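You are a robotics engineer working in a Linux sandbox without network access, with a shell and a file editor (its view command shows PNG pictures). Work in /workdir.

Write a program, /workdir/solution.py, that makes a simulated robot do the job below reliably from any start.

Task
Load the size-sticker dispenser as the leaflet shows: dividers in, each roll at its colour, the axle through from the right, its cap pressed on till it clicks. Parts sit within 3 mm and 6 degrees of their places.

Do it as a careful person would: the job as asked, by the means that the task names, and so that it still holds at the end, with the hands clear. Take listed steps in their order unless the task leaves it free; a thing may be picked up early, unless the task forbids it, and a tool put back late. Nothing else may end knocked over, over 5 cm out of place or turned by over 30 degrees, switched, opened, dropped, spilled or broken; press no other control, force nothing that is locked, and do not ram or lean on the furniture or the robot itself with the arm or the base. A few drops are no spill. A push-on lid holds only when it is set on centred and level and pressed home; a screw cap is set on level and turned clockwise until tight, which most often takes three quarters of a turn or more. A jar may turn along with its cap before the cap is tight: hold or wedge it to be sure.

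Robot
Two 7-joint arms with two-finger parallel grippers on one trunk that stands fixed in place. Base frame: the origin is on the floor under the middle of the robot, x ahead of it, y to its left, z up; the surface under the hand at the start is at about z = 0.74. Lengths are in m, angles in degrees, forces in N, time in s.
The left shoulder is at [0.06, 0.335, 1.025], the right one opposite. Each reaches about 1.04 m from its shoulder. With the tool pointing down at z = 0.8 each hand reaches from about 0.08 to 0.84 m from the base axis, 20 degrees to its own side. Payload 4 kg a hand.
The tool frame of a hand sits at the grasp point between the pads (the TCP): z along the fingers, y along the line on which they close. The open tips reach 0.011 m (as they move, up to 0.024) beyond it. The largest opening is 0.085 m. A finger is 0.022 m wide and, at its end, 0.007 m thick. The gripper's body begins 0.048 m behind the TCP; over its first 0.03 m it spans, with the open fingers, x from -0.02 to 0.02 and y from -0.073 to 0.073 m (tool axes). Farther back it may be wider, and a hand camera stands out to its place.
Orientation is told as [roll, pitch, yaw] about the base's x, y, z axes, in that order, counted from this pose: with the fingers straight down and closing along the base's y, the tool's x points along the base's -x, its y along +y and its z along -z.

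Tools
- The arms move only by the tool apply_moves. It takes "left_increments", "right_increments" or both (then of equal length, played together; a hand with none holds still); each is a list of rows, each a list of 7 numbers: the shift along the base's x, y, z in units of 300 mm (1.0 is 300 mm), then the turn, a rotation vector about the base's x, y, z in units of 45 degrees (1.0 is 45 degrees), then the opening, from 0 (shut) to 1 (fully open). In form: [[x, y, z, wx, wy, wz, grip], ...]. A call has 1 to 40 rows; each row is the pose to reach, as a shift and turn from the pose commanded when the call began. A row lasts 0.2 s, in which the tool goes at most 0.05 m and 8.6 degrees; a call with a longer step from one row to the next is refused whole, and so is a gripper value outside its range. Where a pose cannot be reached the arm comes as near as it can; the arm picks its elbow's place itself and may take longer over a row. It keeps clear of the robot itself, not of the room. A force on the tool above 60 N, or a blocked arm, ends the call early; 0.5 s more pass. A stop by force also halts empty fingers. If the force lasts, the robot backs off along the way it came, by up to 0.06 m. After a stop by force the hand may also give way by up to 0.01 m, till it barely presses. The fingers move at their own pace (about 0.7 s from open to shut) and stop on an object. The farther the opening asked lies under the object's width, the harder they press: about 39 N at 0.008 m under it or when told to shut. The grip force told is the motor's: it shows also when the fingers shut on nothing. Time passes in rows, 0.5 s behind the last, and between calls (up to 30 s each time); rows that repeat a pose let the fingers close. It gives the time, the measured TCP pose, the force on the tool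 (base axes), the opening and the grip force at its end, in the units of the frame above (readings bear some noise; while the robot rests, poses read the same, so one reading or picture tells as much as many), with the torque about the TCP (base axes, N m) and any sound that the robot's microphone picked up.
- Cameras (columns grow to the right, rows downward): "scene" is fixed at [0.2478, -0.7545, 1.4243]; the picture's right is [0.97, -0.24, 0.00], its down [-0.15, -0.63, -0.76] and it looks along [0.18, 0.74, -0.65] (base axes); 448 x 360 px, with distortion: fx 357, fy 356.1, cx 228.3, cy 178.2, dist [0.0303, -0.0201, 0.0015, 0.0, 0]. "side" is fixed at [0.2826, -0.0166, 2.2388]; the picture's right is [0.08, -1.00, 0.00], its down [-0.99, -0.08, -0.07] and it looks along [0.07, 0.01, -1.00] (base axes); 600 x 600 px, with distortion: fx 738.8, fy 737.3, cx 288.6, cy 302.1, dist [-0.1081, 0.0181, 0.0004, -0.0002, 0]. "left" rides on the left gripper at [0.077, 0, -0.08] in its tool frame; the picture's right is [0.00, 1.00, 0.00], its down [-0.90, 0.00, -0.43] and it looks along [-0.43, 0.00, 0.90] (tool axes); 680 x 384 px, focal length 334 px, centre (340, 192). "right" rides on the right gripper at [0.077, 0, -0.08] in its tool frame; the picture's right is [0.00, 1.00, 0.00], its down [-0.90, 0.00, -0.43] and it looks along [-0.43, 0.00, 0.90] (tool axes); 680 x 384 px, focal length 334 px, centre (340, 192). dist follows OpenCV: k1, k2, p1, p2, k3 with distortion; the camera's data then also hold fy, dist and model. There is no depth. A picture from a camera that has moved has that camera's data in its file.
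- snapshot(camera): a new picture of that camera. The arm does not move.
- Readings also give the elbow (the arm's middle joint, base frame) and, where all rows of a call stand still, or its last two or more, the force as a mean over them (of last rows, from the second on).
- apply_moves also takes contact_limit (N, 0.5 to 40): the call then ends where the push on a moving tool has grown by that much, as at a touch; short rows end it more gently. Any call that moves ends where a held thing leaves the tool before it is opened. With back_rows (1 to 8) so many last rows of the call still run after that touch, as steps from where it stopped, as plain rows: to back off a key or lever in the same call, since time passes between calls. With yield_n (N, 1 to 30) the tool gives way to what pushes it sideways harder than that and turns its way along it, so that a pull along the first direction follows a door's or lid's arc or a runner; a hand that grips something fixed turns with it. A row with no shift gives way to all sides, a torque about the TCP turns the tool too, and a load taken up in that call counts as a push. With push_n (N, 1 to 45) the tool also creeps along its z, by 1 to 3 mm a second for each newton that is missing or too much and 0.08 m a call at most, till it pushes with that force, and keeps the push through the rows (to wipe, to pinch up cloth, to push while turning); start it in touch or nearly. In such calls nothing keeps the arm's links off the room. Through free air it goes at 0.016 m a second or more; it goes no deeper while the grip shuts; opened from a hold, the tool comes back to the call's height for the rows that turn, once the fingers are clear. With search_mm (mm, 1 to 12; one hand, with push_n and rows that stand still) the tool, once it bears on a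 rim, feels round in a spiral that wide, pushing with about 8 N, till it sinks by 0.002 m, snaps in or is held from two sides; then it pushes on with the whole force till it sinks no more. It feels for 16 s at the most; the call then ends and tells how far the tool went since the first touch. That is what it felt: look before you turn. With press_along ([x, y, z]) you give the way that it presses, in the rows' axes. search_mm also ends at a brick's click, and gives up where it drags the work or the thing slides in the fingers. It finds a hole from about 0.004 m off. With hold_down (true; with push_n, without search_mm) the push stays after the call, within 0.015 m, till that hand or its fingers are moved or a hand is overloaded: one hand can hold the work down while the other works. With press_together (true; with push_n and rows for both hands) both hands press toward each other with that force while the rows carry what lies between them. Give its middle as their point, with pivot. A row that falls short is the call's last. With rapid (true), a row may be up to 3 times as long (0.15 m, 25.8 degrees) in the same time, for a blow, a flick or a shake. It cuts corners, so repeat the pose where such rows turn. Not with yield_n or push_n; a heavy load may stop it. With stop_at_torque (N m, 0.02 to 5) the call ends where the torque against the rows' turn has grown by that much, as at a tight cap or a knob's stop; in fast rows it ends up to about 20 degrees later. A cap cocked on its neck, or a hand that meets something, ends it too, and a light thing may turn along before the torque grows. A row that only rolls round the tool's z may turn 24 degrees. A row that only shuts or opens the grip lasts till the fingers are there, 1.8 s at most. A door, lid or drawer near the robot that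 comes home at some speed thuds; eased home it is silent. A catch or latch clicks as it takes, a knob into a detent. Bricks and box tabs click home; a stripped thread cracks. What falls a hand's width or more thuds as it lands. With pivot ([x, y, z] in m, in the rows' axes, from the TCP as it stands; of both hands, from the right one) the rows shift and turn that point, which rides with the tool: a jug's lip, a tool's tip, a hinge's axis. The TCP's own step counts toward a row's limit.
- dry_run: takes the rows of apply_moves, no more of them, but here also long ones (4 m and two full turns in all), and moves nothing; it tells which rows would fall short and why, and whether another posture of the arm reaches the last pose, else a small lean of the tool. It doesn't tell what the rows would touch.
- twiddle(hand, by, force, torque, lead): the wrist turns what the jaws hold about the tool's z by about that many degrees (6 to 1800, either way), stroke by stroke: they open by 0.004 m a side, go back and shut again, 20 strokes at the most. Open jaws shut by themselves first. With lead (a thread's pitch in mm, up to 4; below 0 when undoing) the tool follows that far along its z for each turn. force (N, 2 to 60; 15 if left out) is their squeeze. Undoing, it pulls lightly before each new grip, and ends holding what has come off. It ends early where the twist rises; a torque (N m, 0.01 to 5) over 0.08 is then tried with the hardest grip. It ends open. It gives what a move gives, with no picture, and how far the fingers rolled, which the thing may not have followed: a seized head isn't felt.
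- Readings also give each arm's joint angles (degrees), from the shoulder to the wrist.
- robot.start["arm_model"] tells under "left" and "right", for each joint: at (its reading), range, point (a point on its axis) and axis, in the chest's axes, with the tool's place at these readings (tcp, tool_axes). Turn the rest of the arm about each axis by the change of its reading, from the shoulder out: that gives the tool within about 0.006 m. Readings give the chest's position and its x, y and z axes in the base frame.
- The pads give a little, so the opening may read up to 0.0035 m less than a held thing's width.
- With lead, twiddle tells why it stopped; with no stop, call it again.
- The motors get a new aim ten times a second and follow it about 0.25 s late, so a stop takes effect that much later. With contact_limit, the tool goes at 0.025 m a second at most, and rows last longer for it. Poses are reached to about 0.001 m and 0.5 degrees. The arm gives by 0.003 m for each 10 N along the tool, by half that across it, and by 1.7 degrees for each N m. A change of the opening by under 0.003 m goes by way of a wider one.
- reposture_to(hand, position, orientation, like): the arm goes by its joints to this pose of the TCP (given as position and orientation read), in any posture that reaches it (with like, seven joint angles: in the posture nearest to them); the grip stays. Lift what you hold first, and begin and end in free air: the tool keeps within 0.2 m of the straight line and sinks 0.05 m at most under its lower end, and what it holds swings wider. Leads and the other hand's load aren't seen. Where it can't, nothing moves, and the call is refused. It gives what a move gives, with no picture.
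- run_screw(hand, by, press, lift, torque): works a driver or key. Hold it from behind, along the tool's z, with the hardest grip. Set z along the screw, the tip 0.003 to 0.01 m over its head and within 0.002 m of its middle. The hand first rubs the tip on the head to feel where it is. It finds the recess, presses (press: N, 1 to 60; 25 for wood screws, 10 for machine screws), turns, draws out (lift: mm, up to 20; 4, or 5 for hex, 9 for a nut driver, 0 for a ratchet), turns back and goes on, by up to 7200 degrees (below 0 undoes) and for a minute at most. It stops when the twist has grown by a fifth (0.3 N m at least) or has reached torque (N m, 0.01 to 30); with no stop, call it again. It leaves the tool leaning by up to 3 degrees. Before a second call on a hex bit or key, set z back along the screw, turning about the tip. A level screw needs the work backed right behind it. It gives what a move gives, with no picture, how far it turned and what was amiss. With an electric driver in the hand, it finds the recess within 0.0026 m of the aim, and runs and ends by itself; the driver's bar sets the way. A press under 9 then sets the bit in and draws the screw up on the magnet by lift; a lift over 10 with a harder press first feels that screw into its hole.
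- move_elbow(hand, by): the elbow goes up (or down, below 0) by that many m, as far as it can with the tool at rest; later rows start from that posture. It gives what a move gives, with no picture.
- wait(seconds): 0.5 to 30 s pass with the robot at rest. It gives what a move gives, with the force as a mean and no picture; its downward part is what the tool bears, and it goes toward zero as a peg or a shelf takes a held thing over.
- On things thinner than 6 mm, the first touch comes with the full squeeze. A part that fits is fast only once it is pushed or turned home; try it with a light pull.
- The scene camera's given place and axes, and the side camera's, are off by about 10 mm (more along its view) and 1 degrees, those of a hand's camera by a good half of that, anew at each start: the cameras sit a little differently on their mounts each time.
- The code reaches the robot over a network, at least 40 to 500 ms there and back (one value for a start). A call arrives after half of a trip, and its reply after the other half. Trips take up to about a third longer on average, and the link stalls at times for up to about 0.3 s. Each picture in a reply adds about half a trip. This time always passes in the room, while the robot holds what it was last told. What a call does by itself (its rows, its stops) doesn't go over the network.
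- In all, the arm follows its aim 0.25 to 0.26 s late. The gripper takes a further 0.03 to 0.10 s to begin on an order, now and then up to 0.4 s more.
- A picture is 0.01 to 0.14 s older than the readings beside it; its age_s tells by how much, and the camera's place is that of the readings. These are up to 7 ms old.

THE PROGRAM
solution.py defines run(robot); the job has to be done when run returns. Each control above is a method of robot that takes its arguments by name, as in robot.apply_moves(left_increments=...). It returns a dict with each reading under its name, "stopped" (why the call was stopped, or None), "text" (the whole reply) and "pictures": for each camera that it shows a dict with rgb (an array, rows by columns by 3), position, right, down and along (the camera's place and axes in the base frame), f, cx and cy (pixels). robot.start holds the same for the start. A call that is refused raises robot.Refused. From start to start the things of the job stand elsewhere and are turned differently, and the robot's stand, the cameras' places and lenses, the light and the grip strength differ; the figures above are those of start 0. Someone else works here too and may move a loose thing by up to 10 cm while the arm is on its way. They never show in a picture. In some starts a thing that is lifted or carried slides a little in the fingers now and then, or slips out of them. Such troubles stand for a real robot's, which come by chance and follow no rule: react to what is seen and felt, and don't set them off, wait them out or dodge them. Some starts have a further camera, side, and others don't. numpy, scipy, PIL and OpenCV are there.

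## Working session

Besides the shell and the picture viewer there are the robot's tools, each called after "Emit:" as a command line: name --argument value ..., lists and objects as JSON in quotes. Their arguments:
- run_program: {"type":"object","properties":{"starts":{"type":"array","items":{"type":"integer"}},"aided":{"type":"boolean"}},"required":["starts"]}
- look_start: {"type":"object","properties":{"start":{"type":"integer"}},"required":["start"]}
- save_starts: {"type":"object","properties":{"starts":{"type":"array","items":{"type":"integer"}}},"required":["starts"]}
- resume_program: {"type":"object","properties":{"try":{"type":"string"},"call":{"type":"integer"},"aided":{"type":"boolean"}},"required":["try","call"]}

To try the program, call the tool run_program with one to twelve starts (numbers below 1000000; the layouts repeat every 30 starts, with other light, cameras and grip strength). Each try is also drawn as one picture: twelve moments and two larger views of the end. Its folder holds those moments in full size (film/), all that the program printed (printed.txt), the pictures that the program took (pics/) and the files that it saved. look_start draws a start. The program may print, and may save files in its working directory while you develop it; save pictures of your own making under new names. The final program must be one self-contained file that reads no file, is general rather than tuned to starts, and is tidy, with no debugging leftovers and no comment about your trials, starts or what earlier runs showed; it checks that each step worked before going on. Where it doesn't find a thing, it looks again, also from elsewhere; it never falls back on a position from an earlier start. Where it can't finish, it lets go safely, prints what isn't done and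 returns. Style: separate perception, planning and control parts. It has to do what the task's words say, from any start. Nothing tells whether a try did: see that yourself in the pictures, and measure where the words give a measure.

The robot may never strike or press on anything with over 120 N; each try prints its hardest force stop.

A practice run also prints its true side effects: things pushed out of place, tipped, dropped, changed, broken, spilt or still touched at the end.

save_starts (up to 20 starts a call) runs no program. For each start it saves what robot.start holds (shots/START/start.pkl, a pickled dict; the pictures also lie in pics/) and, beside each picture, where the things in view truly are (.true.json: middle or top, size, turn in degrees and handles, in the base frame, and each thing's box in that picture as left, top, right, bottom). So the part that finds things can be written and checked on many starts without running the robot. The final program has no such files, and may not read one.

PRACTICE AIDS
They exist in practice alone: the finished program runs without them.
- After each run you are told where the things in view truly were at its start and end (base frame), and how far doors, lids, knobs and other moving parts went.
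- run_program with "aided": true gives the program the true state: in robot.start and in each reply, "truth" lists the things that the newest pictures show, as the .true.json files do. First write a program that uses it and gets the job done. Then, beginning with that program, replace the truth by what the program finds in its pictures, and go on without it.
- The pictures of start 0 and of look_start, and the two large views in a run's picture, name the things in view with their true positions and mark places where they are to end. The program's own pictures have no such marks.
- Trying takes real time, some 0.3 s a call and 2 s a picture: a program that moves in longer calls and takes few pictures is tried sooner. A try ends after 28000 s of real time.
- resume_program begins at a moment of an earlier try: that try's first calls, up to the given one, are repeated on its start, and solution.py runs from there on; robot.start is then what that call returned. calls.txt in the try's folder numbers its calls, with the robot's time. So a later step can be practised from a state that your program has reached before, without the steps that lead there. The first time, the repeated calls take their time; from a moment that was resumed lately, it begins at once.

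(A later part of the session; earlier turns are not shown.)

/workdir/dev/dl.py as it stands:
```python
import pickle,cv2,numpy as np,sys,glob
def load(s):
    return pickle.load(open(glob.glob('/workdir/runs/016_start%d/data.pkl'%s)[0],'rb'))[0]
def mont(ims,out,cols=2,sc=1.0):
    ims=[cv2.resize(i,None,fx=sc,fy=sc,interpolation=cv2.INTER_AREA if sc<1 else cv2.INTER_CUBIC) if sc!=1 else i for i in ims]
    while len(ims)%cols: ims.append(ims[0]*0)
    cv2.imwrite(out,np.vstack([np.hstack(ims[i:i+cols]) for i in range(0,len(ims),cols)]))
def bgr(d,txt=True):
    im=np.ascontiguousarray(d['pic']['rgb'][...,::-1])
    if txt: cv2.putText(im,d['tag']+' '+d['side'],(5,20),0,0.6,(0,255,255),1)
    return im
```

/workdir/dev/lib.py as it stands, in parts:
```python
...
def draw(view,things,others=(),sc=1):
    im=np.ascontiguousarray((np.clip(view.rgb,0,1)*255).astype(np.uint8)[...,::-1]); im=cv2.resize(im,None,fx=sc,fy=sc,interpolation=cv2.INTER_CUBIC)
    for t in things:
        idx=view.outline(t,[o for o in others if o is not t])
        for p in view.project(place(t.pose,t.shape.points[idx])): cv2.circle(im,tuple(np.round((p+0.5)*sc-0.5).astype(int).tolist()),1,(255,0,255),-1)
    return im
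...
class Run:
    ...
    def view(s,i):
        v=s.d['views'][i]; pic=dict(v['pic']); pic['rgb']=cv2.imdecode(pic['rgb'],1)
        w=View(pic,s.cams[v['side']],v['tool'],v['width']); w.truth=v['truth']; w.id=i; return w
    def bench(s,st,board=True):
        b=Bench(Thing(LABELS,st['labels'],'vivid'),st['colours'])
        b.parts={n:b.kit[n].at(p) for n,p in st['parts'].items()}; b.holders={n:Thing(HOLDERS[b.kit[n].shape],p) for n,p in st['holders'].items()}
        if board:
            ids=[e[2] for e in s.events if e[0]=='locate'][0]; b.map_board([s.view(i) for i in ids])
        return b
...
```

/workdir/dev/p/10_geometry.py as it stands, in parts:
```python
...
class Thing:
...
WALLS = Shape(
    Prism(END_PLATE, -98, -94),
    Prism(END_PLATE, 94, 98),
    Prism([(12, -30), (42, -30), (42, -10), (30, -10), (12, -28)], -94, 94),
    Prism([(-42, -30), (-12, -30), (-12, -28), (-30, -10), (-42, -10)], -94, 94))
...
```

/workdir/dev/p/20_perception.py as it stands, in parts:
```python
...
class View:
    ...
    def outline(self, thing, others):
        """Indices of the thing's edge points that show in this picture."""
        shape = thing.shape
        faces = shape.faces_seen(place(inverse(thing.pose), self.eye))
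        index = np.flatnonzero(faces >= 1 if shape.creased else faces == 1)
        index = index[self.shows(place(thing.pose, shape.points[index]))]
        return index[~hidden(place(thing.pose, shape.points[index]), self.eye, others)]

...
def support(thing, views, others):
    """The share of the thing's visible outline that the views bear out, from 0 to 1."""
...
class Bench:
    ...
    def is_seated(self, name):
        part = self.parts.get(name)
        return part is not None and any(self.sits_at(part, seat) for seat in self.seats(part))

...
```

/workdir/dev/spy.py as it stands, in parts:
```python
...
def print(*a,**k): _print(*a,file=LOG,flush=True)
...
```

```bash
cd /workdir; cat dev/p/50_job.py; cat dev/spy.py dev/lib.py
```

```text
# ----------------------------------------------------------------------------------------
# The job
# ----------------------------------------------------------------------------------------

PARKED = {"left": frame((0.33, 0.47, 1.05), attitude(180)), "right": frame((0.33, -0.55, 1.05), attitude(180))}
TALLEST = 0.09                          # nothing on the board stands higher
MOST_MOVES, MOST_SETBACKS = 45, 14

# Ways to look at a spot: the tool's offset from it, its yaw, and its swing about the base's y.
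FROM_AFAR = ((-0.04, 0, 0.3), 180, 0)
FROM_CLOSE = [((0, 0.07, 0.13), 180, 0), ((0, 0, 0.14), 180, -32), ((0, -0.07, 0.13), 180, 0)]
FOR_CALIBRATION = [((0, 0.11, 0.13), 180, 0), ((0, -0.11, 0.13), 180, 0), ((-0.03, 0, 0.13), 180, -25),
                   ((0.04, 0, 0.22), 180, 0), ((0, 0, 0.14), 270, 0), ((0, 0, 0.14), 90, 0)]
BESIDE_THE_AXLE = [((-0.1, 0, 0.11), 270, 0), ((0.1, 0, 0.11), 270, 0)]


class Job:
    def __init__(self, controls):
        self.robot = Robot(controls)
        self.hands = self.robot.hands
        self.bench = None
        self.last_side = "right"
        self.just_seen = None           # the part that was looked at last, if nothing moved since
        self.failed_grasps = []
        self.surveys = 0
        self.clicked = False

    # Getting about

    def obstacles(self, hand):
        """What the hand must keep clear of; an empty one stays above all that is on the board."""
        other = self.hands["left" if hand.side == "right" else "right"]
        things = carried(other.load, other.aim)
        if self.bench:
            things += self.bench.ground() + self.bench.things()
        if not hand.pick:
            things.append(Thing(SLAB, frame((TABLE_HEIGHT + BOARD_THICKNESS + TALLEST) * Z)))
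        return things

    def go(self, hand, pose):
        for other in self.hands.values():
            if other is not hand and not other.pick and distance(other.aim, PARKED[other.side]) > 0.02:
                self.travel(other, PARKED[other.side])
        self.last_side = hand.side
        self.travel(hand, pose)

    def travel(self, hand, pose):
        if not hand.pick and hand.is_twisted():
            hand.move((shifted(hand.aim, max(0, TABLE_HEIGHT + 0.22 - hand.aim[2, 3]) * Z), CARRY))
            hand.reposture(PARKED[hand.side])
        path = route(hand.side, hand.load, hand.aim, pose, self.obstacles(hand))
        if path is None and not hand.pick:
            hand.move((shifted(hand.aim, max(0, TABLE_HEIGHT + 0.22 - hand.aim[2, 3]) * Z), CARRY))
            hand.reposture(PARKED[hand.side])
            path = route(hand.side, hand.load, hand.aim, pose, self.obstacles(hand))
        if path is None:
            raise Setback(f"the {hand.side} hand has no way there")
        hand.move(*((stop, CARRY if hand.pick else TRAVEL) for stop in path + [pose]))

    # Looking

    def look(self, target, ways, side=None):
        """Views of the target, by the given hand or the one that has it easier."""
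        def effort(side):
            return strain(side, frame(target + 0.14 * Z, attitude(180))) + 0.3 * (side != self.last_side)

        hand, views = self.hands[side or min(self.hands, key=effort)], []
        for way in ways:
            tool = viewpoint(hand.side, target, *way, self.obstacles(hand))
            if tool is not None:
                self.go(hand, tool)
                if hand.opening < FULL_OPENING:
                    hand.set_opening(FULL_OPENING)
                views.append(hand.picture())
        return views

    def find_dispenser(self):
        """Finds the dispenser by its labels and calibrates both hands' cameras on them."""
        height = TABLE_HEIGHT + BOARD_THICKNESS + AXLE_HEIGHT + LABEL_CENTRES[0, 2]
        for y, x in itertools.product((-0.15, 0.1, -0.4, 0.35), (0.43, 0.55, 0.33)):
            views = self.look(np.array([x, y, height]), [FROM_AFAR])
            if views and (found := find_labels(views[0], height)):
                pose, colours = found[0], [found[1][bay][0] for bay in range(len(BAYS))]
                for side in ("right", "left"):
                    views += self.look(place(pose, LABEL_CENTRES.mean(axis=0)), FOR_CALIBRATION, side)
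                labels = calibrate(pose, views, colours, [hand.camera for hand in self.hands.values()])
                if support(labels, views, [Thing(WALLS, labels.pose)]) > SURE:
                    self.bench = Bench(labels, colours)
                    return
        raise Setback("the dispenser was not found")

    def survey(self):
        """Looks along the whole board, each time from other places, and finds all parts anew."""
        bench, views = self.bench, []
        middle = bench.board.centre if bench.board else bench.labels.centre
        shift = (0, 0.05, -0.04)[self.surveys % 3]
        for i, y in enumerate(np.linspace(0.36, -0.36, 7)):
            swing = -20 * ((i + self.surveys) % 2)
            views += self.look(middle + (shift, y, 0), [((0.06, 0, 0.28), 180, swing)])
        self.surveys, self.just_seen = self.surveys + 1, None
        bench.map_board(views)
        bench.track_dispenser(views, slack=2 * MM)
        for name in sorted(self.loose_parts(), key=lambda name: name not in bench.parts):
            bench.locate(name, views)
            if name in bench.parts and self.surveys == 1:
                bench.note_holder(name)

    def loose_parts(self):
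        """Once the axle is through, it keeps the dividers and rolls in place."""
        return ["axle", "cap"] if self.bench.is_seated("axle") else list(self.bench.kit)

    def inspect(self, name):
        """Looks closely at a part; one that is lost may be hidden in the dispenser."""
        bench = self.bench
        for _ in range(2):
            known = bench.parts.get(name) or bench.kit[name].at(bench.seats(bench.kit[name])[0])
            views = self.look(known.centre, FROM_CLOSE)
            remote = norm(known.centre - bench.labels.centre) > 0.11
            bench.track_dispenser(views, slack=(2 if remote else 0.7) * MM)
            bench.locate(name, views)
            if name not in bench.parts:
                raise Setback(f"the {name} was not found")
            if norm(bench.parts[name].centre - known.centre) < 0.04:
                break
        if name == "cap":
            self.find_bore(views)
        self.just_seen = name

    def find_bore(self, views):
        """Turns the cap's frame round if its bore is at the other end."""
        cap = self.bench.parts["cap"]
        for end in (-1, 1, 0):
            sign = bore_sign(cap, views)
            if abs(sign) > 0.1:
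                self.bench.parts["cap"] = cap.at(cap.pose @ frame(rotation=turn(180 * (sign < 0) * Z)))
                return
            out = end * unit(cap.pose[:3, 1] * (1, 1, 0))
            yaw = np.degrees(np.arctan2(-out[1], -out[0]))
            views = views + self.look(cap.centre, [(0.07 * out + 0.115 * Z, yaw, 0)])
        raise Setback("the cap's bore does not show")

    def check_held(self, hand, views):
        """Measures how the part really sits in the fingers."""
        hand.check_hold()
        held = find_held(hand.pick.held.at(hand.pose @ hand.pick.held.pose), views, self.bench.things())
        if held:
            hand.pick = replace(hand.pick, held=held.at(inverse(hand.pose) @ held.pose))

    # Working

    def to_do(self):
        """The parts that are not yet in place, in the leaflet's order."""
        bench = self.bench

        def remoteness(name):
            return distance(bench.parts[name].pose, bench.labels.pose) if name in bench.parts else np.inf

        dividers = sorted((name for name in bench.kit if bench.kit[name].shape is DIVIDER), key=remoteness)
        order = dividers + [f"{colour} roll" for colour in bench.colours] + ["axle"]
        names = [name for name in order if name in self.loose_parts() and not bench.is_seated(name)]
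        return names + ([] if self.clicked else ["cap"])

    def planner(self, name):
        return Planner(self.bench, name, self.failed_grasps)

    def advance(self, name):
        """Takes the part to its seat or, where no grasp allows that, to a better place."""
        bench, self.just_seen = self.bench, None
        sides = {side: 0.3 * (side != self.last_side) for side in self.hands}
        plan = self.planner(name).plan(bench.free_seats(name), sides)
        if plan is None:
            raise Setback(f"the fingers have no way to the {name}")
        pick, goal, drop = plan
        hand = self.grasp(pick)
        part = bench.parts.pop(name)
        if drop is None:
            self.lift(hand)
            self.put_aside(hand, goal)
        else:
            goal = self.fit(hand, goal, drop, is_engaged(part, goal))
        bench.parts[name] = part.at(goal)
        self.inspect(name)

    def grasp(self, pick):
        hand = self.hands[pick.side]
        self.go(hand, backed(pick.tool, APPROACH))
        self.failed_grasps.append(pick.tool)
        hand.take(pick)
        self.failed_grasps.pop()
        return hand

    def lift(self, hand):
        if hand.move((shifted(hand.aim, 22 * MM * Z), NEAR), touch=10):
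            self.failed_grasps.append(hand.pick.tool)
            hand.let_go()
            raise Setback("the part is stuck")

    def put_aside(self, hand, goal):
        self.go(hand, shifted(hand.tool_for(goal), 16 * MM * Z))
        set_down(hand, goal)

    def fit(self, hand, seat, drop, engaged):
        """Brings the held part before its seat, checks on the dispenser and puts it in."""
        bench, shape = self.bench, hand.pick.held.shape
        local = inverse(bench.labels.pose) @ seat
        if not engaged:
            self.lift(hand)
            self.bring_before(hand, local)
        if shape is CAP:
            self.hold_knob()
            if not engaged:
                self.check_held(hand, [hand.picture()])
        seat = bench.labels.pose @ local
        if shape is AXLE:
            thread_axle(hand, seat)
        elif shape is CAP:
            press_cap(self.robot, seat)
            self.clicked = True
        else:
            lower_in(hand, seat, drop)
        return seat

    def bring_before(self, hand, local):
        """Carries the held part to where its way in begins, and makes sure of the dispenser."""
        bench, shape = self.bench, hand.pick.held.shape
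        for _ in range(3):
            labels = bench.labels
            start = labels.pose @ frame(WAY_IN[shape]) @ local
            self.go(hand, hand.tool_for(start))
            if shape is CAP:
                return
            views = self.look(labels.centre, FROM_CLOSE[:1], "left") if shape is AXLE else [hand.picture()]
            if not bench.track_dispenser(views, 2 * MM, carried([hand.pick.held], hand.pose)):
                raise Setback("the dispenser does not show where it was")
            if bench.labels is labels:
                if shape is AXLE:
                    self.check_held(hand, self.look(place(start, AXLE_LENGTH * Y), BESIDE_THE_AXLE, "left"))
                return
        raise Setback("the dispenser does not stay where it is")

    def hold_knob(self):
        axle = self.bench.parts["axle"]
        planner = self.planner("axle")
        planner.obstacles += carried(self.hands["left"].load, self.hands["left"].aim)
        for pick in planner.picks({"right": 0}):
            if place(inverse(axle.pose), pick.tool[:3, 3])[1] < 0:
                return self.grasp(pick)
        raise Setback("the fingers have no way to the axle's knob")

    def empty_hands(self):
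        """Sets down whatever the hands hold."""
        for hand in self.hands.values():
            if hand.pick and self.bench.is_seated("axle") and hand.pick.held.shape is AXLE:
                hand.let_go()
        for hand in self.hands.values():
            if hand.pick:
                pick = replace(hand.pick, tool=hand.aim)
                goal = self.planner(None).to_board(pick, sum(RESTS[pick.held.shape], []))
                if goal is not None:
                    self.put_aside(hand, goal)
                else:
                    hand.move((shifted(hand.aim, -0.15 * Z), NEAR), touch=2)
                    hand.let_go()

    def work(self):
        """Works till all is in place, looking at everything again after each setback."""
        setbacks, moves, unsure = 0, 0, True
        while setbacks < MOST_SETBACKS and moves < MOST_MOVES:
            try:
                if self.bench is None:
                    self.find_dispenser()
                if unsure:
                    self.empty_hands()
                    self.survey()
                    unsure = False
                if not self.to_do():
                    return
                name = self.to_do()[0]
                if name != self.just_seen:
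                    self.inspect(name)
                else:
                    moves += 1
                    self.advance(name)
            except Setback as reason:
                print(f"Setback: {reason}.")
                setbacks, unsure = setbacks + 1, True

    def finish(self):
        """Lets go, takes the hands out of the way and tells how far the job got."""
        for action in (self.empty_hands, *(functools.partial(self.travel, hand, PARKED[side])
                                           for side, hand in self.hands.items())):
            try:
                action()
            except Setback as reason:
                print(f"Setback: {reason}.")
        left_over = self.to_do() if self.bench else ["all parts"]
        print(f"Not in place: {', '.join(left_over)}." if left_over else "The dispenser is loaded.")


def run(robot):
    job = Job(robot)
    job.work()
    job.finish()


# ---------------- development harness ----------------
import pickle, time, traceback
np.set_printoptions(precision=2, suppress=True, linewidth=220)
class Spy:
    def __init__(s, r): s.r=r; s.start=r.start; s.Refused=r.Refused; s.log=[]; s.truth={}; s.T=r.start.get('truth') or []; s.t=0; s.n=0
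    def __getattr__(s, n):
        f=getattr(s.r,n)
        def g(**kw):
            o=f(**kw); s.n+=1
            if o.get('truth'): s.T=o['truth']
            s.t=o.get('time_s',s.t)
            s.log.append((n,kw,{k:v for k,v in o.items() if k!='pictures'}))
            ex=[l for l in o['text'].split('\n') if not l.startswith(('left','right','chest','time','stopped in row'))]
            if n!='snapshot' and (ex or o.get('heard') or (o.get('stopped') and 'as was asked' not in o['stopped'])): print('      [%d] !'%s.n,o.get('heard'),(o.get('stopped') or '')[:150],[e[:150] for e in ex])
            return o
        return g
G={'views':[],'events':[]}
def wrap(cls,name,after=None,before=None):
    f=getattr(cls,name) if cls else globals()[name]
    def g(*a,**k):
        if before: before(*a,**k)
        t=time.process_time(); r=f(*a,**k)
        if after: after(r,time.process_time()-t,*a,**k)
        return r
    setattr(cls,name,g) if cls else globals().__setitem__(name,g)
def rel(p): return ((np.array(p)-G['B'])/MM).round(1)
def truth_of(b,views=None):
    n={DIVIDER:'divider',CAP:'end cap',AXLE:'axle'}.get(b.shape) or b.colour+' st'
    cen=place(b.pose,(b.shape.corners.max(0)+b.shape.corners.min(0))/2)
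    tr=[t for T in ([v.truth for v in views] if views else [G['spy'].T]) for t in T or [] if n in t['name']]
    own='at %s tilt %.1f yaw %.1f'%(rel(cen),angle(b.pose[:3,2] if b.shape is DIVIDER else b.pose[:3,1],Z),np.degrees(np.arctan2(-b.pose[0,1],b.pose[1,1])))
    if not tr: return own
    t=min(tr[::-1],key=lambda t:round(norm(t['centre']-cen),3)); return own+' | err %s true tilt %.1f yaw %.1f'%(((cen-t['centre'])*1000).round(1),t['tilt'],t['yaw'])
LOG=open('log.txt','w'); _print=print
def print(*a,**k): _print(*a,file=LOG,flush=True)
def say(*a): print('[%d %.0fs]'%(G['spy'].n,G['spy'].t),*a)
_view=View.__init__
def view_init(self,picture,camera,tool,opening):
    _view(self,picture,camera,tool,opening); self.truth=G['spy'].T; self.id=len(G['views'])
    G['views'].append(dict(pic={k:(cv2.imencode('.png',v)[1] if k=='rgb' else v) for k,v in picture.items()},tool=tool,width=opening,side=G['spy'].log[-1][1]['camera'],truth=self.truth,call=G['spy'].n))
View.__init__=view_init
def state(b): return dict(labels=b.labels.pose,colours=b.colours,parts={n:p.pose for n,p in b.parts.items()},holders={n:p.pose for n,p in b.holders.items()})
def bench_made(r,t,b,labels,colours):
    G['B']=labels.pose[:3,3]-[0.05,0,0.038]; say('dispenser',G['B']*1000,turn_vector(labels.pose[:3,:3]),[h.camera.error*([1000]*3+[1]*3) for h in G['job'].hands.values()])
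    G['cams']={k:h.camera.error for k,h in G['job'].hands.items()}
wrap(Bench,'__init__',bench_made)
wrap(Bench,'locate',lambda r,t,b,n,v: say('  locate',n,'v%d-%d'%(v[0].id,v[-1].id) if v else 'no views','%.2f'%r,truth_of(b.parts[n],v) if n in b.parts else 'LOST','SEATED' if b.is_seated(n) else '','%.1fs'%t),
     lambda b,n,v: G['events'].append(('locate',n,[x.id for x in v],state(b))))
wrap(Bench,'track_dispenser',lambda r,t,b,v,*a,**k: (not r or norm(rel(b.labels.pose[:3,3])[:2]-G.get('K',[50,0]))>0.6) and (G.__setitem__('K',rel(b.labels.pose[:3,3])[:2]),say('  track',r,'v%d'%v[0].id,rel(b.labels.pose[:3,3]),turn_vector(b.labels.pose[:3,:3])[2].round(2))),
     lambda b,v,*a,**k: G['events'].append(('track',None,[x.id for x in v],state(b))))
def planned(r,t,pl,seats,sides):
    if r is None: return say('PLAN none %.1fs'%t)
    p,goal,drop=r; put=goal@inverse(p.held.pose)
    say('PLAN %s w%.0f o%.0f yaw %.0f lean %.0f cost %.2f -> %s yaw %.0f lean %.0f drop %s %.1fs'%(p.side,p.width/MM,p.opening/MM,yaw_and_lean(p.tool)[0],lean_of(p.tool),p.cost,rel(goal[:3,3]),yaw_and_lean(put)[0],lean_of(put),drop,t))
wrap(Planner,'plan',planned,lambda pl,seats,sides: G['events'].append(('plan',G.get('name'),None,state(pl.bench))))
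wrap(Job,'advance',None,lambda j,n: G.__setitem__('name',n))
wrap(None,'find_held',lambda r,t,p,v,o: say('  held v%d'%v[0].id,'none' if r is None else '%s turn %s sup %.2f %s'%((r.centre-p.centre)/MM,turn_vector(r.pose[:3,:3]@p.pose[:3,:3].T),support(r,v,o),truth_of(r,v))),
     lambda p,v,o: G['events'].append(('held',(G.get('name'),p.pose),[x.id for x in v],state(G['job'].bench))))
wrap(None,'bore_sign',lambda r,t,c,v: say('  bore %.2f'%r))
wrap(Hand,'reposture',None,lambda h,p: say('  reposture',h.side,h.reading('joint angles'),posture(h.side,h.aim)))
wrap(Hand,'move',lambda r,t,h,*s,touch=None: r and say('    touch',h.side,'short',((h.pose[:3,3]-s[-1][0][:3,3])/MM).round(1),h.reading('ft_force')))
wrap(Hand,'take',lambda r,t,h,p: say('    grip %.1f'%(h.reading('grip_width')/MM),'miss',(h.pose[:3,3]-p.tool[:3,3])/MM,'F',h.reading('ft_force')))
def run(robot):
    G['spy']=Spy(robot); G['job']=job=Job(G['spy'])
    try:
        setup(job); job.work(); job.finish(); say('end')
    except Exception: traceback.print_exc(); print(traceback.format_exc())
    finally:
        _print(*[l[:110] for l in open('log.txt').read().split('\n') if l.startswith(('Setback','Not in','The disp','Trace','TEST'))][-6:],sep='\n')
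        pickle.dump(dict(views=G['views'],events=G['events'],log=G['spy'].log,cams=G.get('cams'),B=G.get('B')),open('data.pkl','wb'))
MOST_SETBACKS=4
def setup(job): pass
import sys,glob,time,pickle
for f in sorted(glob.glob('/workdir/dev/p/[0-3]*.py')): exec(compile(open(f).read(),f,'exec'))
from dl import load,mont,bgr
np.set_printoptions(precision=2,suppress=True,linewidth=200)
cv2.setNumThreads(1)
def mkview(d,mounts): return View(d['pic'],mounts[d['side']],d['tool'],d['width'])
def draw(view,things,others=(),sc=1):
    im=np.ascontiguousarray((np.clip(view.rgb,0,1)*255).astype(np.uint8)[...,::-1]); im=cv2.resize(im,None,fx=sc,fy=sc,interpolation=cv2.INTER_CUBIC)
    for t in things:
        idx=view.outline(t,[o for o in others if o is not t])
        for p in view.project(place(t.pose,t.shape.points[idx])): cv2.circle(im,tuple(np.round((p+0.5)*sc-0.5).astype(int).tolist()),1,(255,0,255),-1)
    return im
def calib(D,verbose=True):
    mounts={d['side']:Camera(d['pic'],d['tool']) for d in D[:8]}
    f=find_labels(mkview(D[0],mounts),0.757); colours=[f[1][b][0] for b in range(6)]
    vs=[mkview(d,mounts) for i,d in enumerate(D) if d['tag']=='cal' or i in(0,14,15,16)]; t=time.time()
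    L=calibrate(f[0],vs,colours,list(mounts.values()))
    if verbose: print('first',(f[0][:3,3]-D[0]['B'])*1000,colours[:2],'cal',(L.pose[:3,3]-D[0]['B'])*1000,turn_vector(L.pose[:3,:3]),[m.error*([1000]*3+[1]*3) for m in mounts.values()],'sup',np.array([support(L,[v],[]) for v in vs]),'%.1fs'%(time.time()-t))
    return mounts,L,colours

def cal016(s,D):
    e,P,colours=pickle.load(open('/workdir/tmp/cal016.pkl','rb'))[s]
    cams={d['side']:Camera(d['pic'],d['tool']) for d in D[:8]}
    for k in cams: cams[k].set_error(e[k])
    return cams,Thing(LABELS,P,'vivid'),colours

class Run:
    def __init__(s,name):
        s.d=pickle.load(open(glob.glob('/workdir/runs/%s/data.pkl'%name)[0],'rb')); s.cams={}; s.B=s.d['B']; s.events=s.d['events']; s.cache={}
        for v in s.d['views']:
            if v['side'] not in s.cams:
                s.cams[v['side']]=c=Camera(v['pic'],v['tool'])
                if s.d['cams']: c.set_error(s.d['cams'][v['side']])
    def view(s,i):
        v=s.d['views'][i]; pic=dict(v['pic']); pic['rgb']=cv2.imdecode(pic['rgb'],1)
        w=View(pic,s.cams[v['side']],v['tool'],v['width']); w.truth=v['truth']; w.id=i; return w
    def bench(s,st,board=True):
        b=Bench(Thing(LABELS,st['labels'],'vivid'),st['colours'])
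        b.parts={n:b.kit[n].at(p) for n,p in st['parts'].items()}; b.holders={n:Thing(HOLDERS[b.kit[n].shape],p) for n,p in st['holders'].items()}
        if board:
            ids=[e[2] for e in s.events if e[0]=='locate'][0]; b.map_board([s.view(i) for i in ids])
        return b
    def truth(s,b,views):
        n={DIVIDER:'divider',CAP:'end cap',AXLE:'axle'}.get(b.shape) or b.colour+' st'
        cen=place(b.pose,(b.shape.corners.max(0)+b.shape.corners.min(0))/2)
        tr=[t for v in views for t in v.truth or [] if n in t['name']]
        own='at %s tilt %.1f'%(((cen-s.B)/MM).round(1),angle(b.pose[:3,2] if b.shape is DIVIDER else b.pose[:3,1],Z))
        if not tr: return own
        t=min(tr[::-1],key=lambda t:round(norm(t['centre']-cen),3)); return own+' | err %s true tilt %.1f'%(((cen-t['centre'])*1000).round(1),t['tilt'])
```

```bash
cd /workdir/runs; cat 021_start36/log.txt | cut -c1-190 | tail -120
```

```text
[48 97s]   locate orange roll v13-19 0.81 at [100.5 200.   28.7] tilt 90.3 yaw -0.2 | err [ 0.6 -0.2  0.9] true tilt 90.0 yaw 0.0  3.0s
[48 97s]   locate divider 1 v13-19 0.56 at [-59.1 200.3  40.5] tilt 0.9 yaw -179.9 | err [0.9 0.2 1.7] true tilt 0.0 yaw -90.0  8.2s
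[48 97s]   locate divider 2 v13-19 0.62 at [-59.2 240.1  40.7] tilt 0.7 yaw -180.0 | err [ 0.9 -0.   1.9] true tilt 0.0 yaw -90.0  3.0s
[48 97s]   locate divider 3 v13-19 0.61 at [-58.8 319.6  41.8] tilt 0.8 yaw -179.9 | err [ 1.3 -0.5  3. ] true tilt 0.0 yaw -90.0  3.0s
[48 97s]   locate divider 4 v13-19 0.71 at [-59.2 280.1  39.2] tilt 0.6 yaw -0.2 | err [0.9 0.  0.4] true tilt 0.0 yaw -90.0  3.8s
[48 97s]   locate divider 5 v13-19 0.76 at [-58.9 359.9  39.8] tilt 0.5 yaw 179.6 | err [ 1.2 -0.2  1. ] true tilt 0.0 yaw -90.0  3.3s
[48 97s]   locate axle v13-19 0.79 at [ -59.7 -255.3   18.3] tilt 89.0 yaw -0.5 | err [ 1.3 -0.4  0.5] true tilt 90.0 yaw 180.0  3.5s
[48 97s]   locate cap v13-19 0.82 at [-99.1  60.   10. ] tilt 90.3 yaw 0.1 | err [-0.1 -0.1 -0.8] true tilt 90.0 yaw 0.0  3.8s
[54 137s]   locate divider 1 v20-22 0.74 at [-60.4 199.9  39.1] tilt 0.4 yaw -180.0 | err [-0.3 -0.2  0.3] true tilt 0.0 yaw -90.0  0.1s
[54 137s] PLAN right w4 o22 yaw -180 lean 0 cost 0.16 -> [ 50. -64.  38.] yaw 180 lean 0 drop 0.0 0.3s
[58 146s]     grip 4.0 miss [ 0.51 -0.25  0.3 ] F [-0.1  0.1 -0.5]
[63 161s]     touch right short [ 0.6 -0.3  2.3] [0.1 0.9 0.6]
[72 173s]   locate divider 1 v24-26 0.81 at [ 50.4 -63.8  46.8] tilt 0.8 yaw -179.7 | err [-0.5  0.1  0. ] true tilt 0.0 yaw -90.0 SEATED 0.1s
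[78 182s]   locate divider 2 v27-29 0.75 at [-60.1 240.1  38.9] tilt 0.3 yaw 180.0 | err [-0.   0.   0.1] true tilt 0.0 yaw -90.0  0.1s
[78 182s] PLAN right w4 o22 yaw 180 lean 0 cost 0.17 -> [ 50. -32.  38.] yaw 180 lean 0 drop 0.0 0.1s
[82 191s]     grip 4.0 miss [-0.   -0.19 -0.28] F [ 0.4  0.3 -0.6]
[87 207s]     touch right short [ 0.9 -0.2  2.1] [ 0.4 -0.1  1.1]
[96 219s]   locate divider 2 v31-33 0.77 at [ 50.3 -31.9  47.1] tilt 0.7 yaw 180.0 | err [-0.6 -0.   0.2] true tilt 0.0 yaw -90.0 SEATED 0.1s
[102 228s]   locate divider 4 v34-36 0.73 at [-60.3 280.3  38.6] tilt 0.4 yaw 0.1 | err [-0.3  0.2 -0.2] true tilt 0.0 yaw -90.0  0.1s
[102 228s] PLAN right w4 o22 yaw -180 lean 0 cost 0.18 -> [50.  0. 38.] yaw 180 lean 0 drop 0.0 0.2s
[106 237s]     grip 3.8 miss [ 0.15  0.29 -0.1 ] F [-0.4 -1.   0.8]
[111 253s]     touch right short [-0.3  0.   2.1] [-0.1  0.2  0.8]
[120 264s]   locate divider 4 v38-40 0.76 at [49.6  0.4 46.7] tilt 0.8 yaw 0.0 | err [-0.3  0.3 -0.1] true tilt 0.0 yaw -90.0 SEATED 0.1s
[126 274s]   locate divider 3 v41-43 0.72 at [-60.3 320.1  38.7] tilt 0.7 yaw -180.0 | err [-0.2 -0.  -0.1] true tilt 0.0 yaw -90.0  0.1s
[126 274s] PLAN right w4 o22 yaw -180 lean 1 cost 0.22 -> [50. 32. 38.] yaw 180 lean 0 drop 0.0 0.2s
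[130 283s]     grip 4.3 miss [ 0.01  0.3  -0.49] F [ 0.  -0.2 -0.1]
[135 299s]     touch right short [0.3 0.2 1.7] [ 0.  -0.8 -0.3]
[144 310s]   locate divider 3 v45-47 0.76 at [50.3 32.2 47.1] tilt 0.4 yaw 180.0 | err [0.4 0.1 0.2] true tilt 0.0 yaw -90.0 SEATED 0.1s
[151 323s]   locate divider 5 v48-50 0.74 at [-60.5 360.2  38.7] tilt 0.8 yaw -179.8 | err [-0.4  0.1 -0.1] true tilt 0.0 yaw -90.0  0.1s
[151 323s] PLAN left w4 o22 yaw -180 lean 1 cost 0.30 -> [50. 64. 38.] yaw 180 lean 0 drop 0.0 0.2s
[155 332s]     grip 4.1 miss [-0.37  0.28  0.43] F [-0.9  0.   0.3]
[158 339s]   track False v51 [50.  0. 38.] -0.03
Setback: the dispenser does not show where it was.
[160 345s]     touch left short [-0.3 -0.2  7.6] [-0.1 -0.1  0.4]
[178 373s]   locate red roll v52-58 0.86 at [100.6 270.5  28.3] tilt 89.9 yaw 179.9 | err [0.7 0.3 0.5] true tilt 90.0 yaw 0.0  0.2s
[178 373s]   locate yellow roll v52-58 0.88 at [ 100.2 -339.8   27.9] tilt 90.7 yaw 179.9 | err [0.2 0.1 0. ] true tilt 90.0 yaw 0.0  0.2s
[178 373s]   locate green roll v52-58 0.82 at [ 100.3 -199.8   27.3] tilt 90.3 yaw 179.8 | err [ 0.4  0.1 -0.5] true tilt 90.0 yaw 0.0  0.2s
[178 373s]   locate blue roll v52-58 0.89 at [100.7 340.   28.8] tilt 89.1 yaw 180.0 | err [ 0.8 -0.1  0.9] true tilt 90.0 yaw 0.0  0.1s
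[178 373s]   locate purple roll v52-58 0.76 at [ 100.1 -270.    27.1] tilt 90.2 yaw -180.0 | err [ 0.2 -0.2 -0.7] true tilt 90.0 yaw 0.0  0.2s
[178 373s]   locate orange roll v52-58 0.81 at [100.4 200.4  27.9] tilt 90.2 yaw 0.1 | err [0.5 0.3 0.1] true tilt 90.0 yaw 0.0  0.2s
[178 373s]   locate divider 1 v52-58 0.76 at [ 50.6 -63.7  46.5] tilt 0.2 yaw -180.0 | err [-0.3  0.2 -0.3] true tilt 0.0 yaw -90.0 SEATED 0.2s
[178 373s]   locate divider 2 v52-58 0.73 at [ 50.6 -31.7  46.7] tilt 1.1 yaw 179.9 | err [-0.4  0.2 -0.1] true tilt 0.0 yaw -90.0 SEATED 0.1s
[178 373s]   locate divider 3 v52-58 0.78 at [50.4 32.5 46.3] tilt 0.9 yaw 179.9 | err [ 0.5  0.4 -0.5] true tilt 0.0 yaw -90.0 SEATED 0.1s
[178 373s]   locate divider 4 v52-58 0.76 at [50.2  0.5 46.3] tilt 1.9 yaw -0.0 | err [ 0.2  0.4 -0.5] true tilt 0.0 yaw -90.0 SEATED 0.1s
[178 373s]   locate axle v52-58 0.72 at [ -60.  -255.3   17.4] tilt 88.9 yaw -0.6 | err [ 1.1 -0.4 -0.4] true tilt 90.0 yaw 180.0  0.2s
[178 373s]   locate cap v52-58 0.77 at [-99.   60.4   9.5] tilt 89.6 yaw -0.2 | err [ 0.1  0.3 -1.3] true tilt 90.0 yaw 0.0  0.2s
[178 373s]   locate divider 5 v52-58 0.72 at [ 41.  138.2  38.7] tilt 0.5 yaw 179.9 | err [ 0.1  0.  -0.1] true tilt 0.0 yaw -90.0  2.8s
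[184 388s]   locate divider 5 v59-61 0.70 at [ 40.4 137.8  39. ] tilt 0.5 yaw 180.0 | err [-0.6 -0.3  0.2] true tilt 0.0 yaw -90.0  0.1s
[184 388s] PLAN right w4 o22 yaw 180 lean 0 cost 0.12 -> [50. 64. 38.] yaw 180 lean 0 drop 0.0 0.1s
[188 397s]     grip 3.7 miss [ 0.02 -0.31  0.06] F [ 0.  -0.4 -0.1]
[191 401s]   track False v62 [50.  0. 38.] -0.03
Setback: the dispenser does not show where it was.
[193 410s]     touch right short [-0.1 -0.2  5.5] [ 0.5 -0.5 -0.8]
[212 442s]   locate red roll v63-69 0.84 at [100.1 270.2  28.6] tilt 89.9 yaw 179.9 | err [0.2 0.1 0.8] true tilt 90.0 yaw 0.0  0.2s
[212 442s]   locate yellow roll v63-69 0.83 at [  99.9 -339.5   28.6] tilt 90.9 yaw -180.0 | err [-0.   0.3  0.8] true tilt 90.0 yaw 0.0  0.2s
[212 442s]   locate green roll v63-69 0.81 at [ 100.2 -200.    27.9] tilt 90.2 yaw -179.8 | err [ 0.3 -0.1  0.1] true tilt 90.0 yaw 0.0  0.2s
[212 442s]   locate blue roll v63-69 0.83 at [100.3 339.8  29. ] tilt 89.2 yaw 179.7 | err [ 0.3 -0.3  1.2] true tilt 90.0 yaw 0.0  0.1s
[212 442s]   locate purple roll v63-69 0.85 at [ 100.3 -270.1   28.1] tilt 89.8 yaw 179.8 | err [ 0.3 -0.2  0.2] true tilt 90.0 yaw 0.0  0.2s
[212 442s]   locate orange roll v63-69 0.74 at [100.1 200.2  28.1] tilt 90.3 yaw -0.3 | err [0.2 0.1 0.3] true tilt 90.0 yaw 0.0  0.2s
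[212 442s]   locate divider 1 v63-69 0.78 at [ 50.5 -63.9  47. ] tilt 0.3 yaw 180.0 | err [-0.4  0.   0.2] true tilt 0.0 yaw -90.0 SEATED 0.2s
[212 442s]   locate divider 2 v63-69 0.77 at [ 50.7 -32.   46.7] tilt 0.2 yaw 179.9 | err [-0.2 -0.1 -0.1] true tilt 0.0 yaw -90.0 SEATED 0.1s
[212 442s]   locate divider 3 v63-69 0.78 at [50.5 32.2 46.7] tilt 0.4 yaw 179.9 | err [ 0.5  0.1 -0.1] true tilt 0.0 yaw -90.0 SEATED 0.2s
[212 442s]   locate divider 4 v63-69 0.77 at [50.1  0.3 46.7] tilt 0.2 yaw -0.1 | err [ 0.2  0.2 -0.1] true tilt 0.0 yaw -90.0 SEATED 0.2s
[212 442s]   locate axle v63-69 0.73 at [ -59.8 -254.9   19.4] tilt 88.9 yaw -0.5 | err [ 1.3 -0.1  1.6] true tilt 90.0 yaw 180.0  0.1s
[212 442s]   locate cap v63-69 0.80 at [-99.6  59.9   9.1] tilt 91.9 yaw 0.5 | err [-0.5 -0.2 -1.7] true tilt 90.0 yaw 0.0  0.1s
[212 442s]   locate divider 5 v63-69 0.66 at [-70.6 -22.2  39.9] tilt 0.9 yaw -90.4 | err [-0.6 -0.3  1.1] true tilt 0.0 yaw 0.0  4.0s
[218 458s]   locate divider 5 v70-72 0.76 at [-70.4 -21.8  39.3] tilt 0.5 yaw -90.0 | err [-0.4  0.1  0.5] true tilt 0.0 yaw 0.0  0.2s
[218 458s] PLAN right w4 o22 yaw -90 lean 0 cost 0.21 -> [50. 64. 38.] yaw -0 lean 0 drop 0.0 0.3s
[222 469s]     grip 4.1 miss [-0.04 -0.32  0.25] F [ 0.4  0.1 -0.1]
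[227 485s]     touch right short [0.2 0.4 2.5] [ 0.  0. -1.]
[237 501s]   locate divider 5 v74-76 0.79 at [50.5 64.4 46.9] tilt 0.5 yaw -179.8 | err [0.6 0.3 0.1] true tilt 0.0 yaw 90.0 SEATED 0.1s
[243 514s]   reposture left [ 84.3  27.3  74.6 119.6 -41.   25.4  14.5] [ 30.95  14.54   0.   117.43  39.95  25.03 -63.95]
[246 524s]   locate red roll v77-79 0.89 at [100.1 270.2  27.8] tilt 90.1 yaw 180.0 | err [ 0.2  0.1 -0. ] true tilt 90.0 yaw 0.0  0.1s
[246 524s] PLAN left w56 o77 yaw 90 lean 0 cost 0.20 -> [50. 80. 38.] yaw 90 lean 0 drop 0.009000000000000001 0.4s
[250 535s]     grip 55.6 miss [-0.69 -0.48 -0.4 ] F [-0.5  0.3  0.4]
[255 550s]     touch left short [-0.2 -0.1  0.8] [ 0.9 -0.8  0.2]
[264 563s]   locate red roll v81-83 0.80 at [50.2 80.3 38.3] tilt 90.3 yaw -180.0 | err [ 0.3  0.2 -0.5] true tilt 90.0 yaw -180.0 SEATED 0.1s
[270 576s]   reposture right [-58.5  17.  -44.1 120.1   7.1  17.1  12.7] [-21.27  11.54   0.   121.5  -33.48  20.01  50.24]
[273 583s]   locate yellow roll v84-86 0.83 at [ 100.3 -339.8   28.2] tilt 89.8 yaw 179.8 | err [0.4 0.1 0.4] true tilt 90.0 yaw 0.0  0.1s
[273 583s] PLAN right w56 o77 yaw -90 lean 0 cost 0.29 -> [50. 48. 38.] yaw -90 lean 0 drop 0.009000000000000001 0.6s
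[277 594s]     grip 55.5 miss [-0.12  0.08 -0.54] F [-1.1 -0.6 -0.1]
[282 611s]     touch right short [-0.2  0.1  0.9] [ 0.1 -0.3  0.4]
[291 624s]   locate yellow roll v88-90 0.85 at [50.  48.2 38.8] tilt 90.1 yaw -179.9 | err [ 0.1  0.1 -0. ] true tilt 90.0 yaw -180.0 SEATED 0.1s
[297 631s]   locate green roll v91-93 0.84 at [ 100.1 -199.8   28. ] tilt 89.9 yaw 180.0 | err [0.2 0.1 0.1] true tilt 90.0 yaw 0.0  0.1s
[297 631s] PLAN right w56 o77 yaw -90 lean 0 cost 0.23 -> [50. 16. 38.] yaw -90 lean 0 drop 0.009000000000000001 0.4s
[301 642s]     grip 55.6 miss [0.04 0.01 0.02] F [-0.2  1.2 -0.4]
[315 670s]   locate green roll v95-97 0.76 at [50.1 15.9 38.3] tilt 90.3 yaw -179.9 | err [ 0.2 -0.2 -0.5] true tilt 90.0 yaw 180.0 SEATED 0.1s
[322 683s]   track False v98 [50.  0. 38.] -0.03
[322 683s]   locate blue roll v98-100 0.86 at [100.4 340.   28.3] tilt 90.0 yaw 179.9 | err [ 0.5 -0.1  0.5] true tilt 90.0 yaw 0.0  0.1s
[322 683s] PLAN left w56 o77 yaw 90 lean 0 cost 0.22 -> [ 50. -16.  38.] yaw 90 lean 0 drop 0.009000000000000001 0.3s
[326 694s]     grip 55.5 miss [ 0.14 -0.3   0.13] F [-0.5  0.3  0.8]
[331 711s]     touch left short [ 0.1 -0.3  1.1] [1.1 0.1 0.5]
[340 730s]   locate blue roll v102-104 0.74 at [ 50.2 -17.5  38.8] tilt 89.9 yaw -179.9 | err [0.3 0.4 0. ] true tilt 90.0 yaw -1.0 SEATED 0.1s
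[346 737s]   locate purple roll v105-107 0.85 at [ 100.2 -270.    28.1] tilt 89.9 yaw 179.9 | err [ 0.3 -0.1  0.3] true tilt 90.0 yaw 0.0  0.1s
[346 737s] PLAN right w56 o77 yaw -90 lean 0 cost 0.26 -> [ 50. -48.  38.] yaw -90 lean 0 drop 0.009000000000000001 0.4s
[350 748s]     grip 55.6 miss [ 0.14 -0.73  0.43] F [ 0.   0.1 -0.4]
[364 776s]   locate purple roll v109-111 0.77 at [ 50.2 -47.5  38.4] tilt 89.8 yaw 180.0 | err [ 0.3  0.4 -0.4] true tilt 90.0 yaw -180.0 SEATED 0.1s
[372 791s]   locate orange roll v112-114 0.75 at [100.3 200.   28.4] tilt 89.9 yaw 0.0 | err [ 0.4 -0.1  0.5] true tilt 90.0 yaw 0.0  0.1s
[372 791s] PLAN right w56 o77 yaw -90 lean 0 cost 0.59 -> [ 50. -80.  38.] yaw -90 lean 0 drop 0.009000000000000001 0.5s
[377 808s]     grip 55.9 miss [ 0.04  0.2  -0.08] F [ 0.2  0.  -0.1]
[391 837s]   locate orange roll v116-118 0.76 at [ 50.2 -80.1  38.6] tilt 90.2 yaw 0.0 | err [ 0.3 -0.2 -0.2] true tilt 90.0 yaw 0.0 SEATED 0.1s
[397 845s]   locate axle v119-121 0.69 at [ -60.9 -254.9   17. ] tilt 90.0 yaw -0.0 | err [ 0.2 -0.  -0.8] true tilt 90.0 yaw 180.0  0.1s
[397 845s] PLAN right w22 o50 yaw -90 lean 0 cost 0.32 -> [ 50. -98.  38.] yaw -90 lean 0 drop 0.0 0.1s
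[401 855s]     grip 21.6 miss [ 0.47 -0.17  0.3 ] F [ 0.6  1.1 -0.6]
[409 871s]   held v123 [-0.07 -1.37 -0.57] turn [ -0.19 -14.48  -0.02] sup 0.57 at [  50.  -232.    38.6] tilt 89.9 yaw 0.0 | err [ 0.  -1.1 -0.2] true tilt 90.0 yaw 179.0
[411 885s]     touch right short [ -0.2 -97.9  -0.2] [ 0.  -0.4 -1.2]
[414 889s]     touch right short [-0.4 -3.8 -0. ] [ 1.1 -0.6 -1.6]
[421 901s]     touch right short [ -1.1 -90.8  -0.7] [ 1.  -1.4 -0.5]
[424 906s]     touch right short [-0.1 -3.8 -0.6] [-0.1 -0.4 -0.4]
[427 911s]     touch right short [ 0.3 -2.  -0.4] [-0.4 -0.8 -0.2]
[428 912s]     touch right short [ -1.  -84.4  -0.4] [ 0.2 -1.   0.6]
[431 917s]     touch right short [-0.4 -4.4 -0.3] [ 0.2 -0.4 -0.7]
[435 923s]     touch right short [ -1.7 -77.7  -0.5] [-0.2 -2.  -1.1]
[438 928s]     touch right short [ 0.1 -4.1 -0.5] [ 0.3 -0.6  0.1]
[441 933s]     touch right short [-0.3 -1.8 -0.4] [-0.3 -1.2 -1.8]
Setback: the part does not go all the way in.
[443 943s]     touch right short [  0.6   0.2 126.8] [-1.1 -0.2  0.7]
Setback: the left arm did not get there: out of reach.
Not in place: axle, cap.
[449 959s] end
```

```bash
cd /workdir/runs; cat 021_start60/log.txt | cut -c1-190 | tail -75 | grep -v "locate.*v[0-9]*-[0-9]* 0\.[6-9]"
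```

```text
[47 97s]   locate divider 1 v13-19 0.54 at [-59.1 200.6  41.9] tilt 2.1 yaw -179.7 | err [0.8 0.6 3.2] true tilt 0.0 yaw -90.0  7.6s
[47 97s]   locate divider 4 v13-19 0.59 at [-59.2 320.3  41.8] tilt 1.5 yaw -179.9 | err [0.7 0.4 3.1] true tilt 0.0 yaw -90.0  7.4s
[53 138s] PLAN right w4 o22 yaw 180 lean 0 cost 0.26 -> [ 49.9 -64.   38. ] yaw 180 lean 0 drop 0.0 0.2s
[57 148s]     grip 3.9 miss [ 0.96  0.21 -0.34] F [ 0.9 -0.6  0.2]
[62 164s]     touch right short [ 0.4 -0.4  2. ] [-0.8 -1.3  1.2]
[77 187s] PLAN right w4 o22 yaw -180 lean 0 cost 0.28 -> [ 50. -32.  38.] yaw 180 lean 0 drop 0.0 0.1s
[81 196s]     grip 3.9 miss [ 0.46  0.28 -0.25] F [ 0.8 -0.9 -0.3]
[86 213s]     touch right short [ 0.1  0.2 10.3] [-1.1 -0.2  1. ]
[101 236s] PLAN right w4 o22 yaw -180 lean 0 cost 0.29 -> [50.  0. 38.] yaw 180 lean 0 drop 0.0 0.2s
[105 245s]     grip 3.8 miss [-0.07  0.68 -0.31] F [-0.4 -0.3  0.5]
[110 262s]     touch right short [-0.5 -0.   2.4] [ 0.3 -1.   0.3]
[125 284s] PLAN right w4 o22 yaw -180 lean 0 cost 0.30 -> [50. 32. 38.] yaw 180 lean 0 drop 0.0 0.1s
[129 294s]     grip 3.6 miss [ 0.08 -0.52  1.16] F [0.6 1.8 0. ]
[134 311s]     touch right short [-0.3  0.1  1.8] [-0.1  0.1  0. ]
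[150 336s] PLAN left w4 o22 yaw 180 lean 0 cost 0.50 -> [50.1 64.  38. ] yaw 180 lean 0 drop 0.0 0.2s
[154 345s]     grip 4.1 miss [0.69 0.32 0.31] F [-0.8  0.  -0.4]
[157 352s]   track False v51 [50.  0. 38.] -0.05
Setback: the dispenser does not show where it was.
[159 359s]     touch left short [-0.4 -0.5  5.3] [-0.8  0.4  0.6]
[183 405s] PLAN right w4 o22 yaw -180 lean 1 cost 0.22 -> [50.1 64.  38. ] yaw 180 lean 0 drop 0.0 0.2s
[187 415s]     grip 3.5 miss [ 1.3  -0.25 -0.26] F [-0.1 -0.5  0.4]
[190 420s]   track False v62 [50.  0. 38.] -0.05
Setback: the dispenser does not show where it was.
[192 429s]     touch right short [ 0.3 -0.4  5.1] [ 0.  -0.2  0.1]
[215 471s] PLAN left w76 o85 yaw -0 lean 30 cost 2.79 -> [ -34. -136.   30.] yaw -150 lean 60 drop None 0.5s
[221 492s]     grip 76.1 miss [ 0.38  0.92 -0.01] F [-0.1 -0.4 -0.2]
Setback: the left arm did not get there: out of reach.
Setback: the left arm did not get there: out of reach.
Setback: the left arm did not get there: out of reach.
Not in place: divider 5, red roll, yellow roll, green roll, blue roll, purple roll, orange roll, axle, cap.
[228 514s] end
```

```bash
cd /workdir/dev; cat dl.py; cat > t1.py <<'E'
from lib import *
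ims=[]
for nm,ids in (('021_start36',(51,62,47)),('021_start60',(51,))):
    r=Run(nm)
    for e in r.events:
        if e[0]=='track' and e[2][0] in ids:
            b=r.bench(e[3],False); v=r.view(e[2][0])
            seated=[p for n,p in b.parts.items() if b.is_seated(n)]
            oth=[Thing(WALLS,b.labels.pose)]+seated
            print(nm,e[2],len(v.outline(b.labels,oth)),support(b.labels,[v],oth))
            ims.append(draw(v,[b.labels],oth))
for i in (123,124):
    ims.append(draw(Run('021_start36').view(i),[]))
cv2.imwrite('/workdir/tmp/a.png',np.vstack([np.hstack(ims[i:i+2]) for i in range(0,len(ims)-1,2)]))
E
python3 t1.py
```

```text
import pickle,cv2,numpy as np,sys,glob
def load(s):
    return pickle.load(open(glob.glob('/workdir/runs/016_start%d/data.pkl'%s)[0],'rb'))[0]
def mont(ims,out,cols=2,sc=1.0):
    ims=[cv2.resize(i,None,fx=sc,fy=sc,interpolation=cv2.INTER_AREA if sc<1 else cv2.INTER_CUBIC) if sc!=1 else i for i in ims]
    while len(ims)%cols: ims.append(ims[0]*0)
    cv2.imwrite(out,np.vstack([np.hstack(ims[i:i+cols]) for i in range(0,len(ims),cols)]))
def bgr(d,txt=True):
    im=np.ascontiguousarray(d['pic']['rgb'][...,::-1])
    if txt: cv2.putText(im,d['tag']+' '+d['side'],(5,20),0,0.6,(0,255,255),1)
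    return im
021_start36 [51] 8 0.3888888955116272
021_start36 [62] 11 0.4710559844970703
021_start60 [51] 8 0.4444444477558136
```

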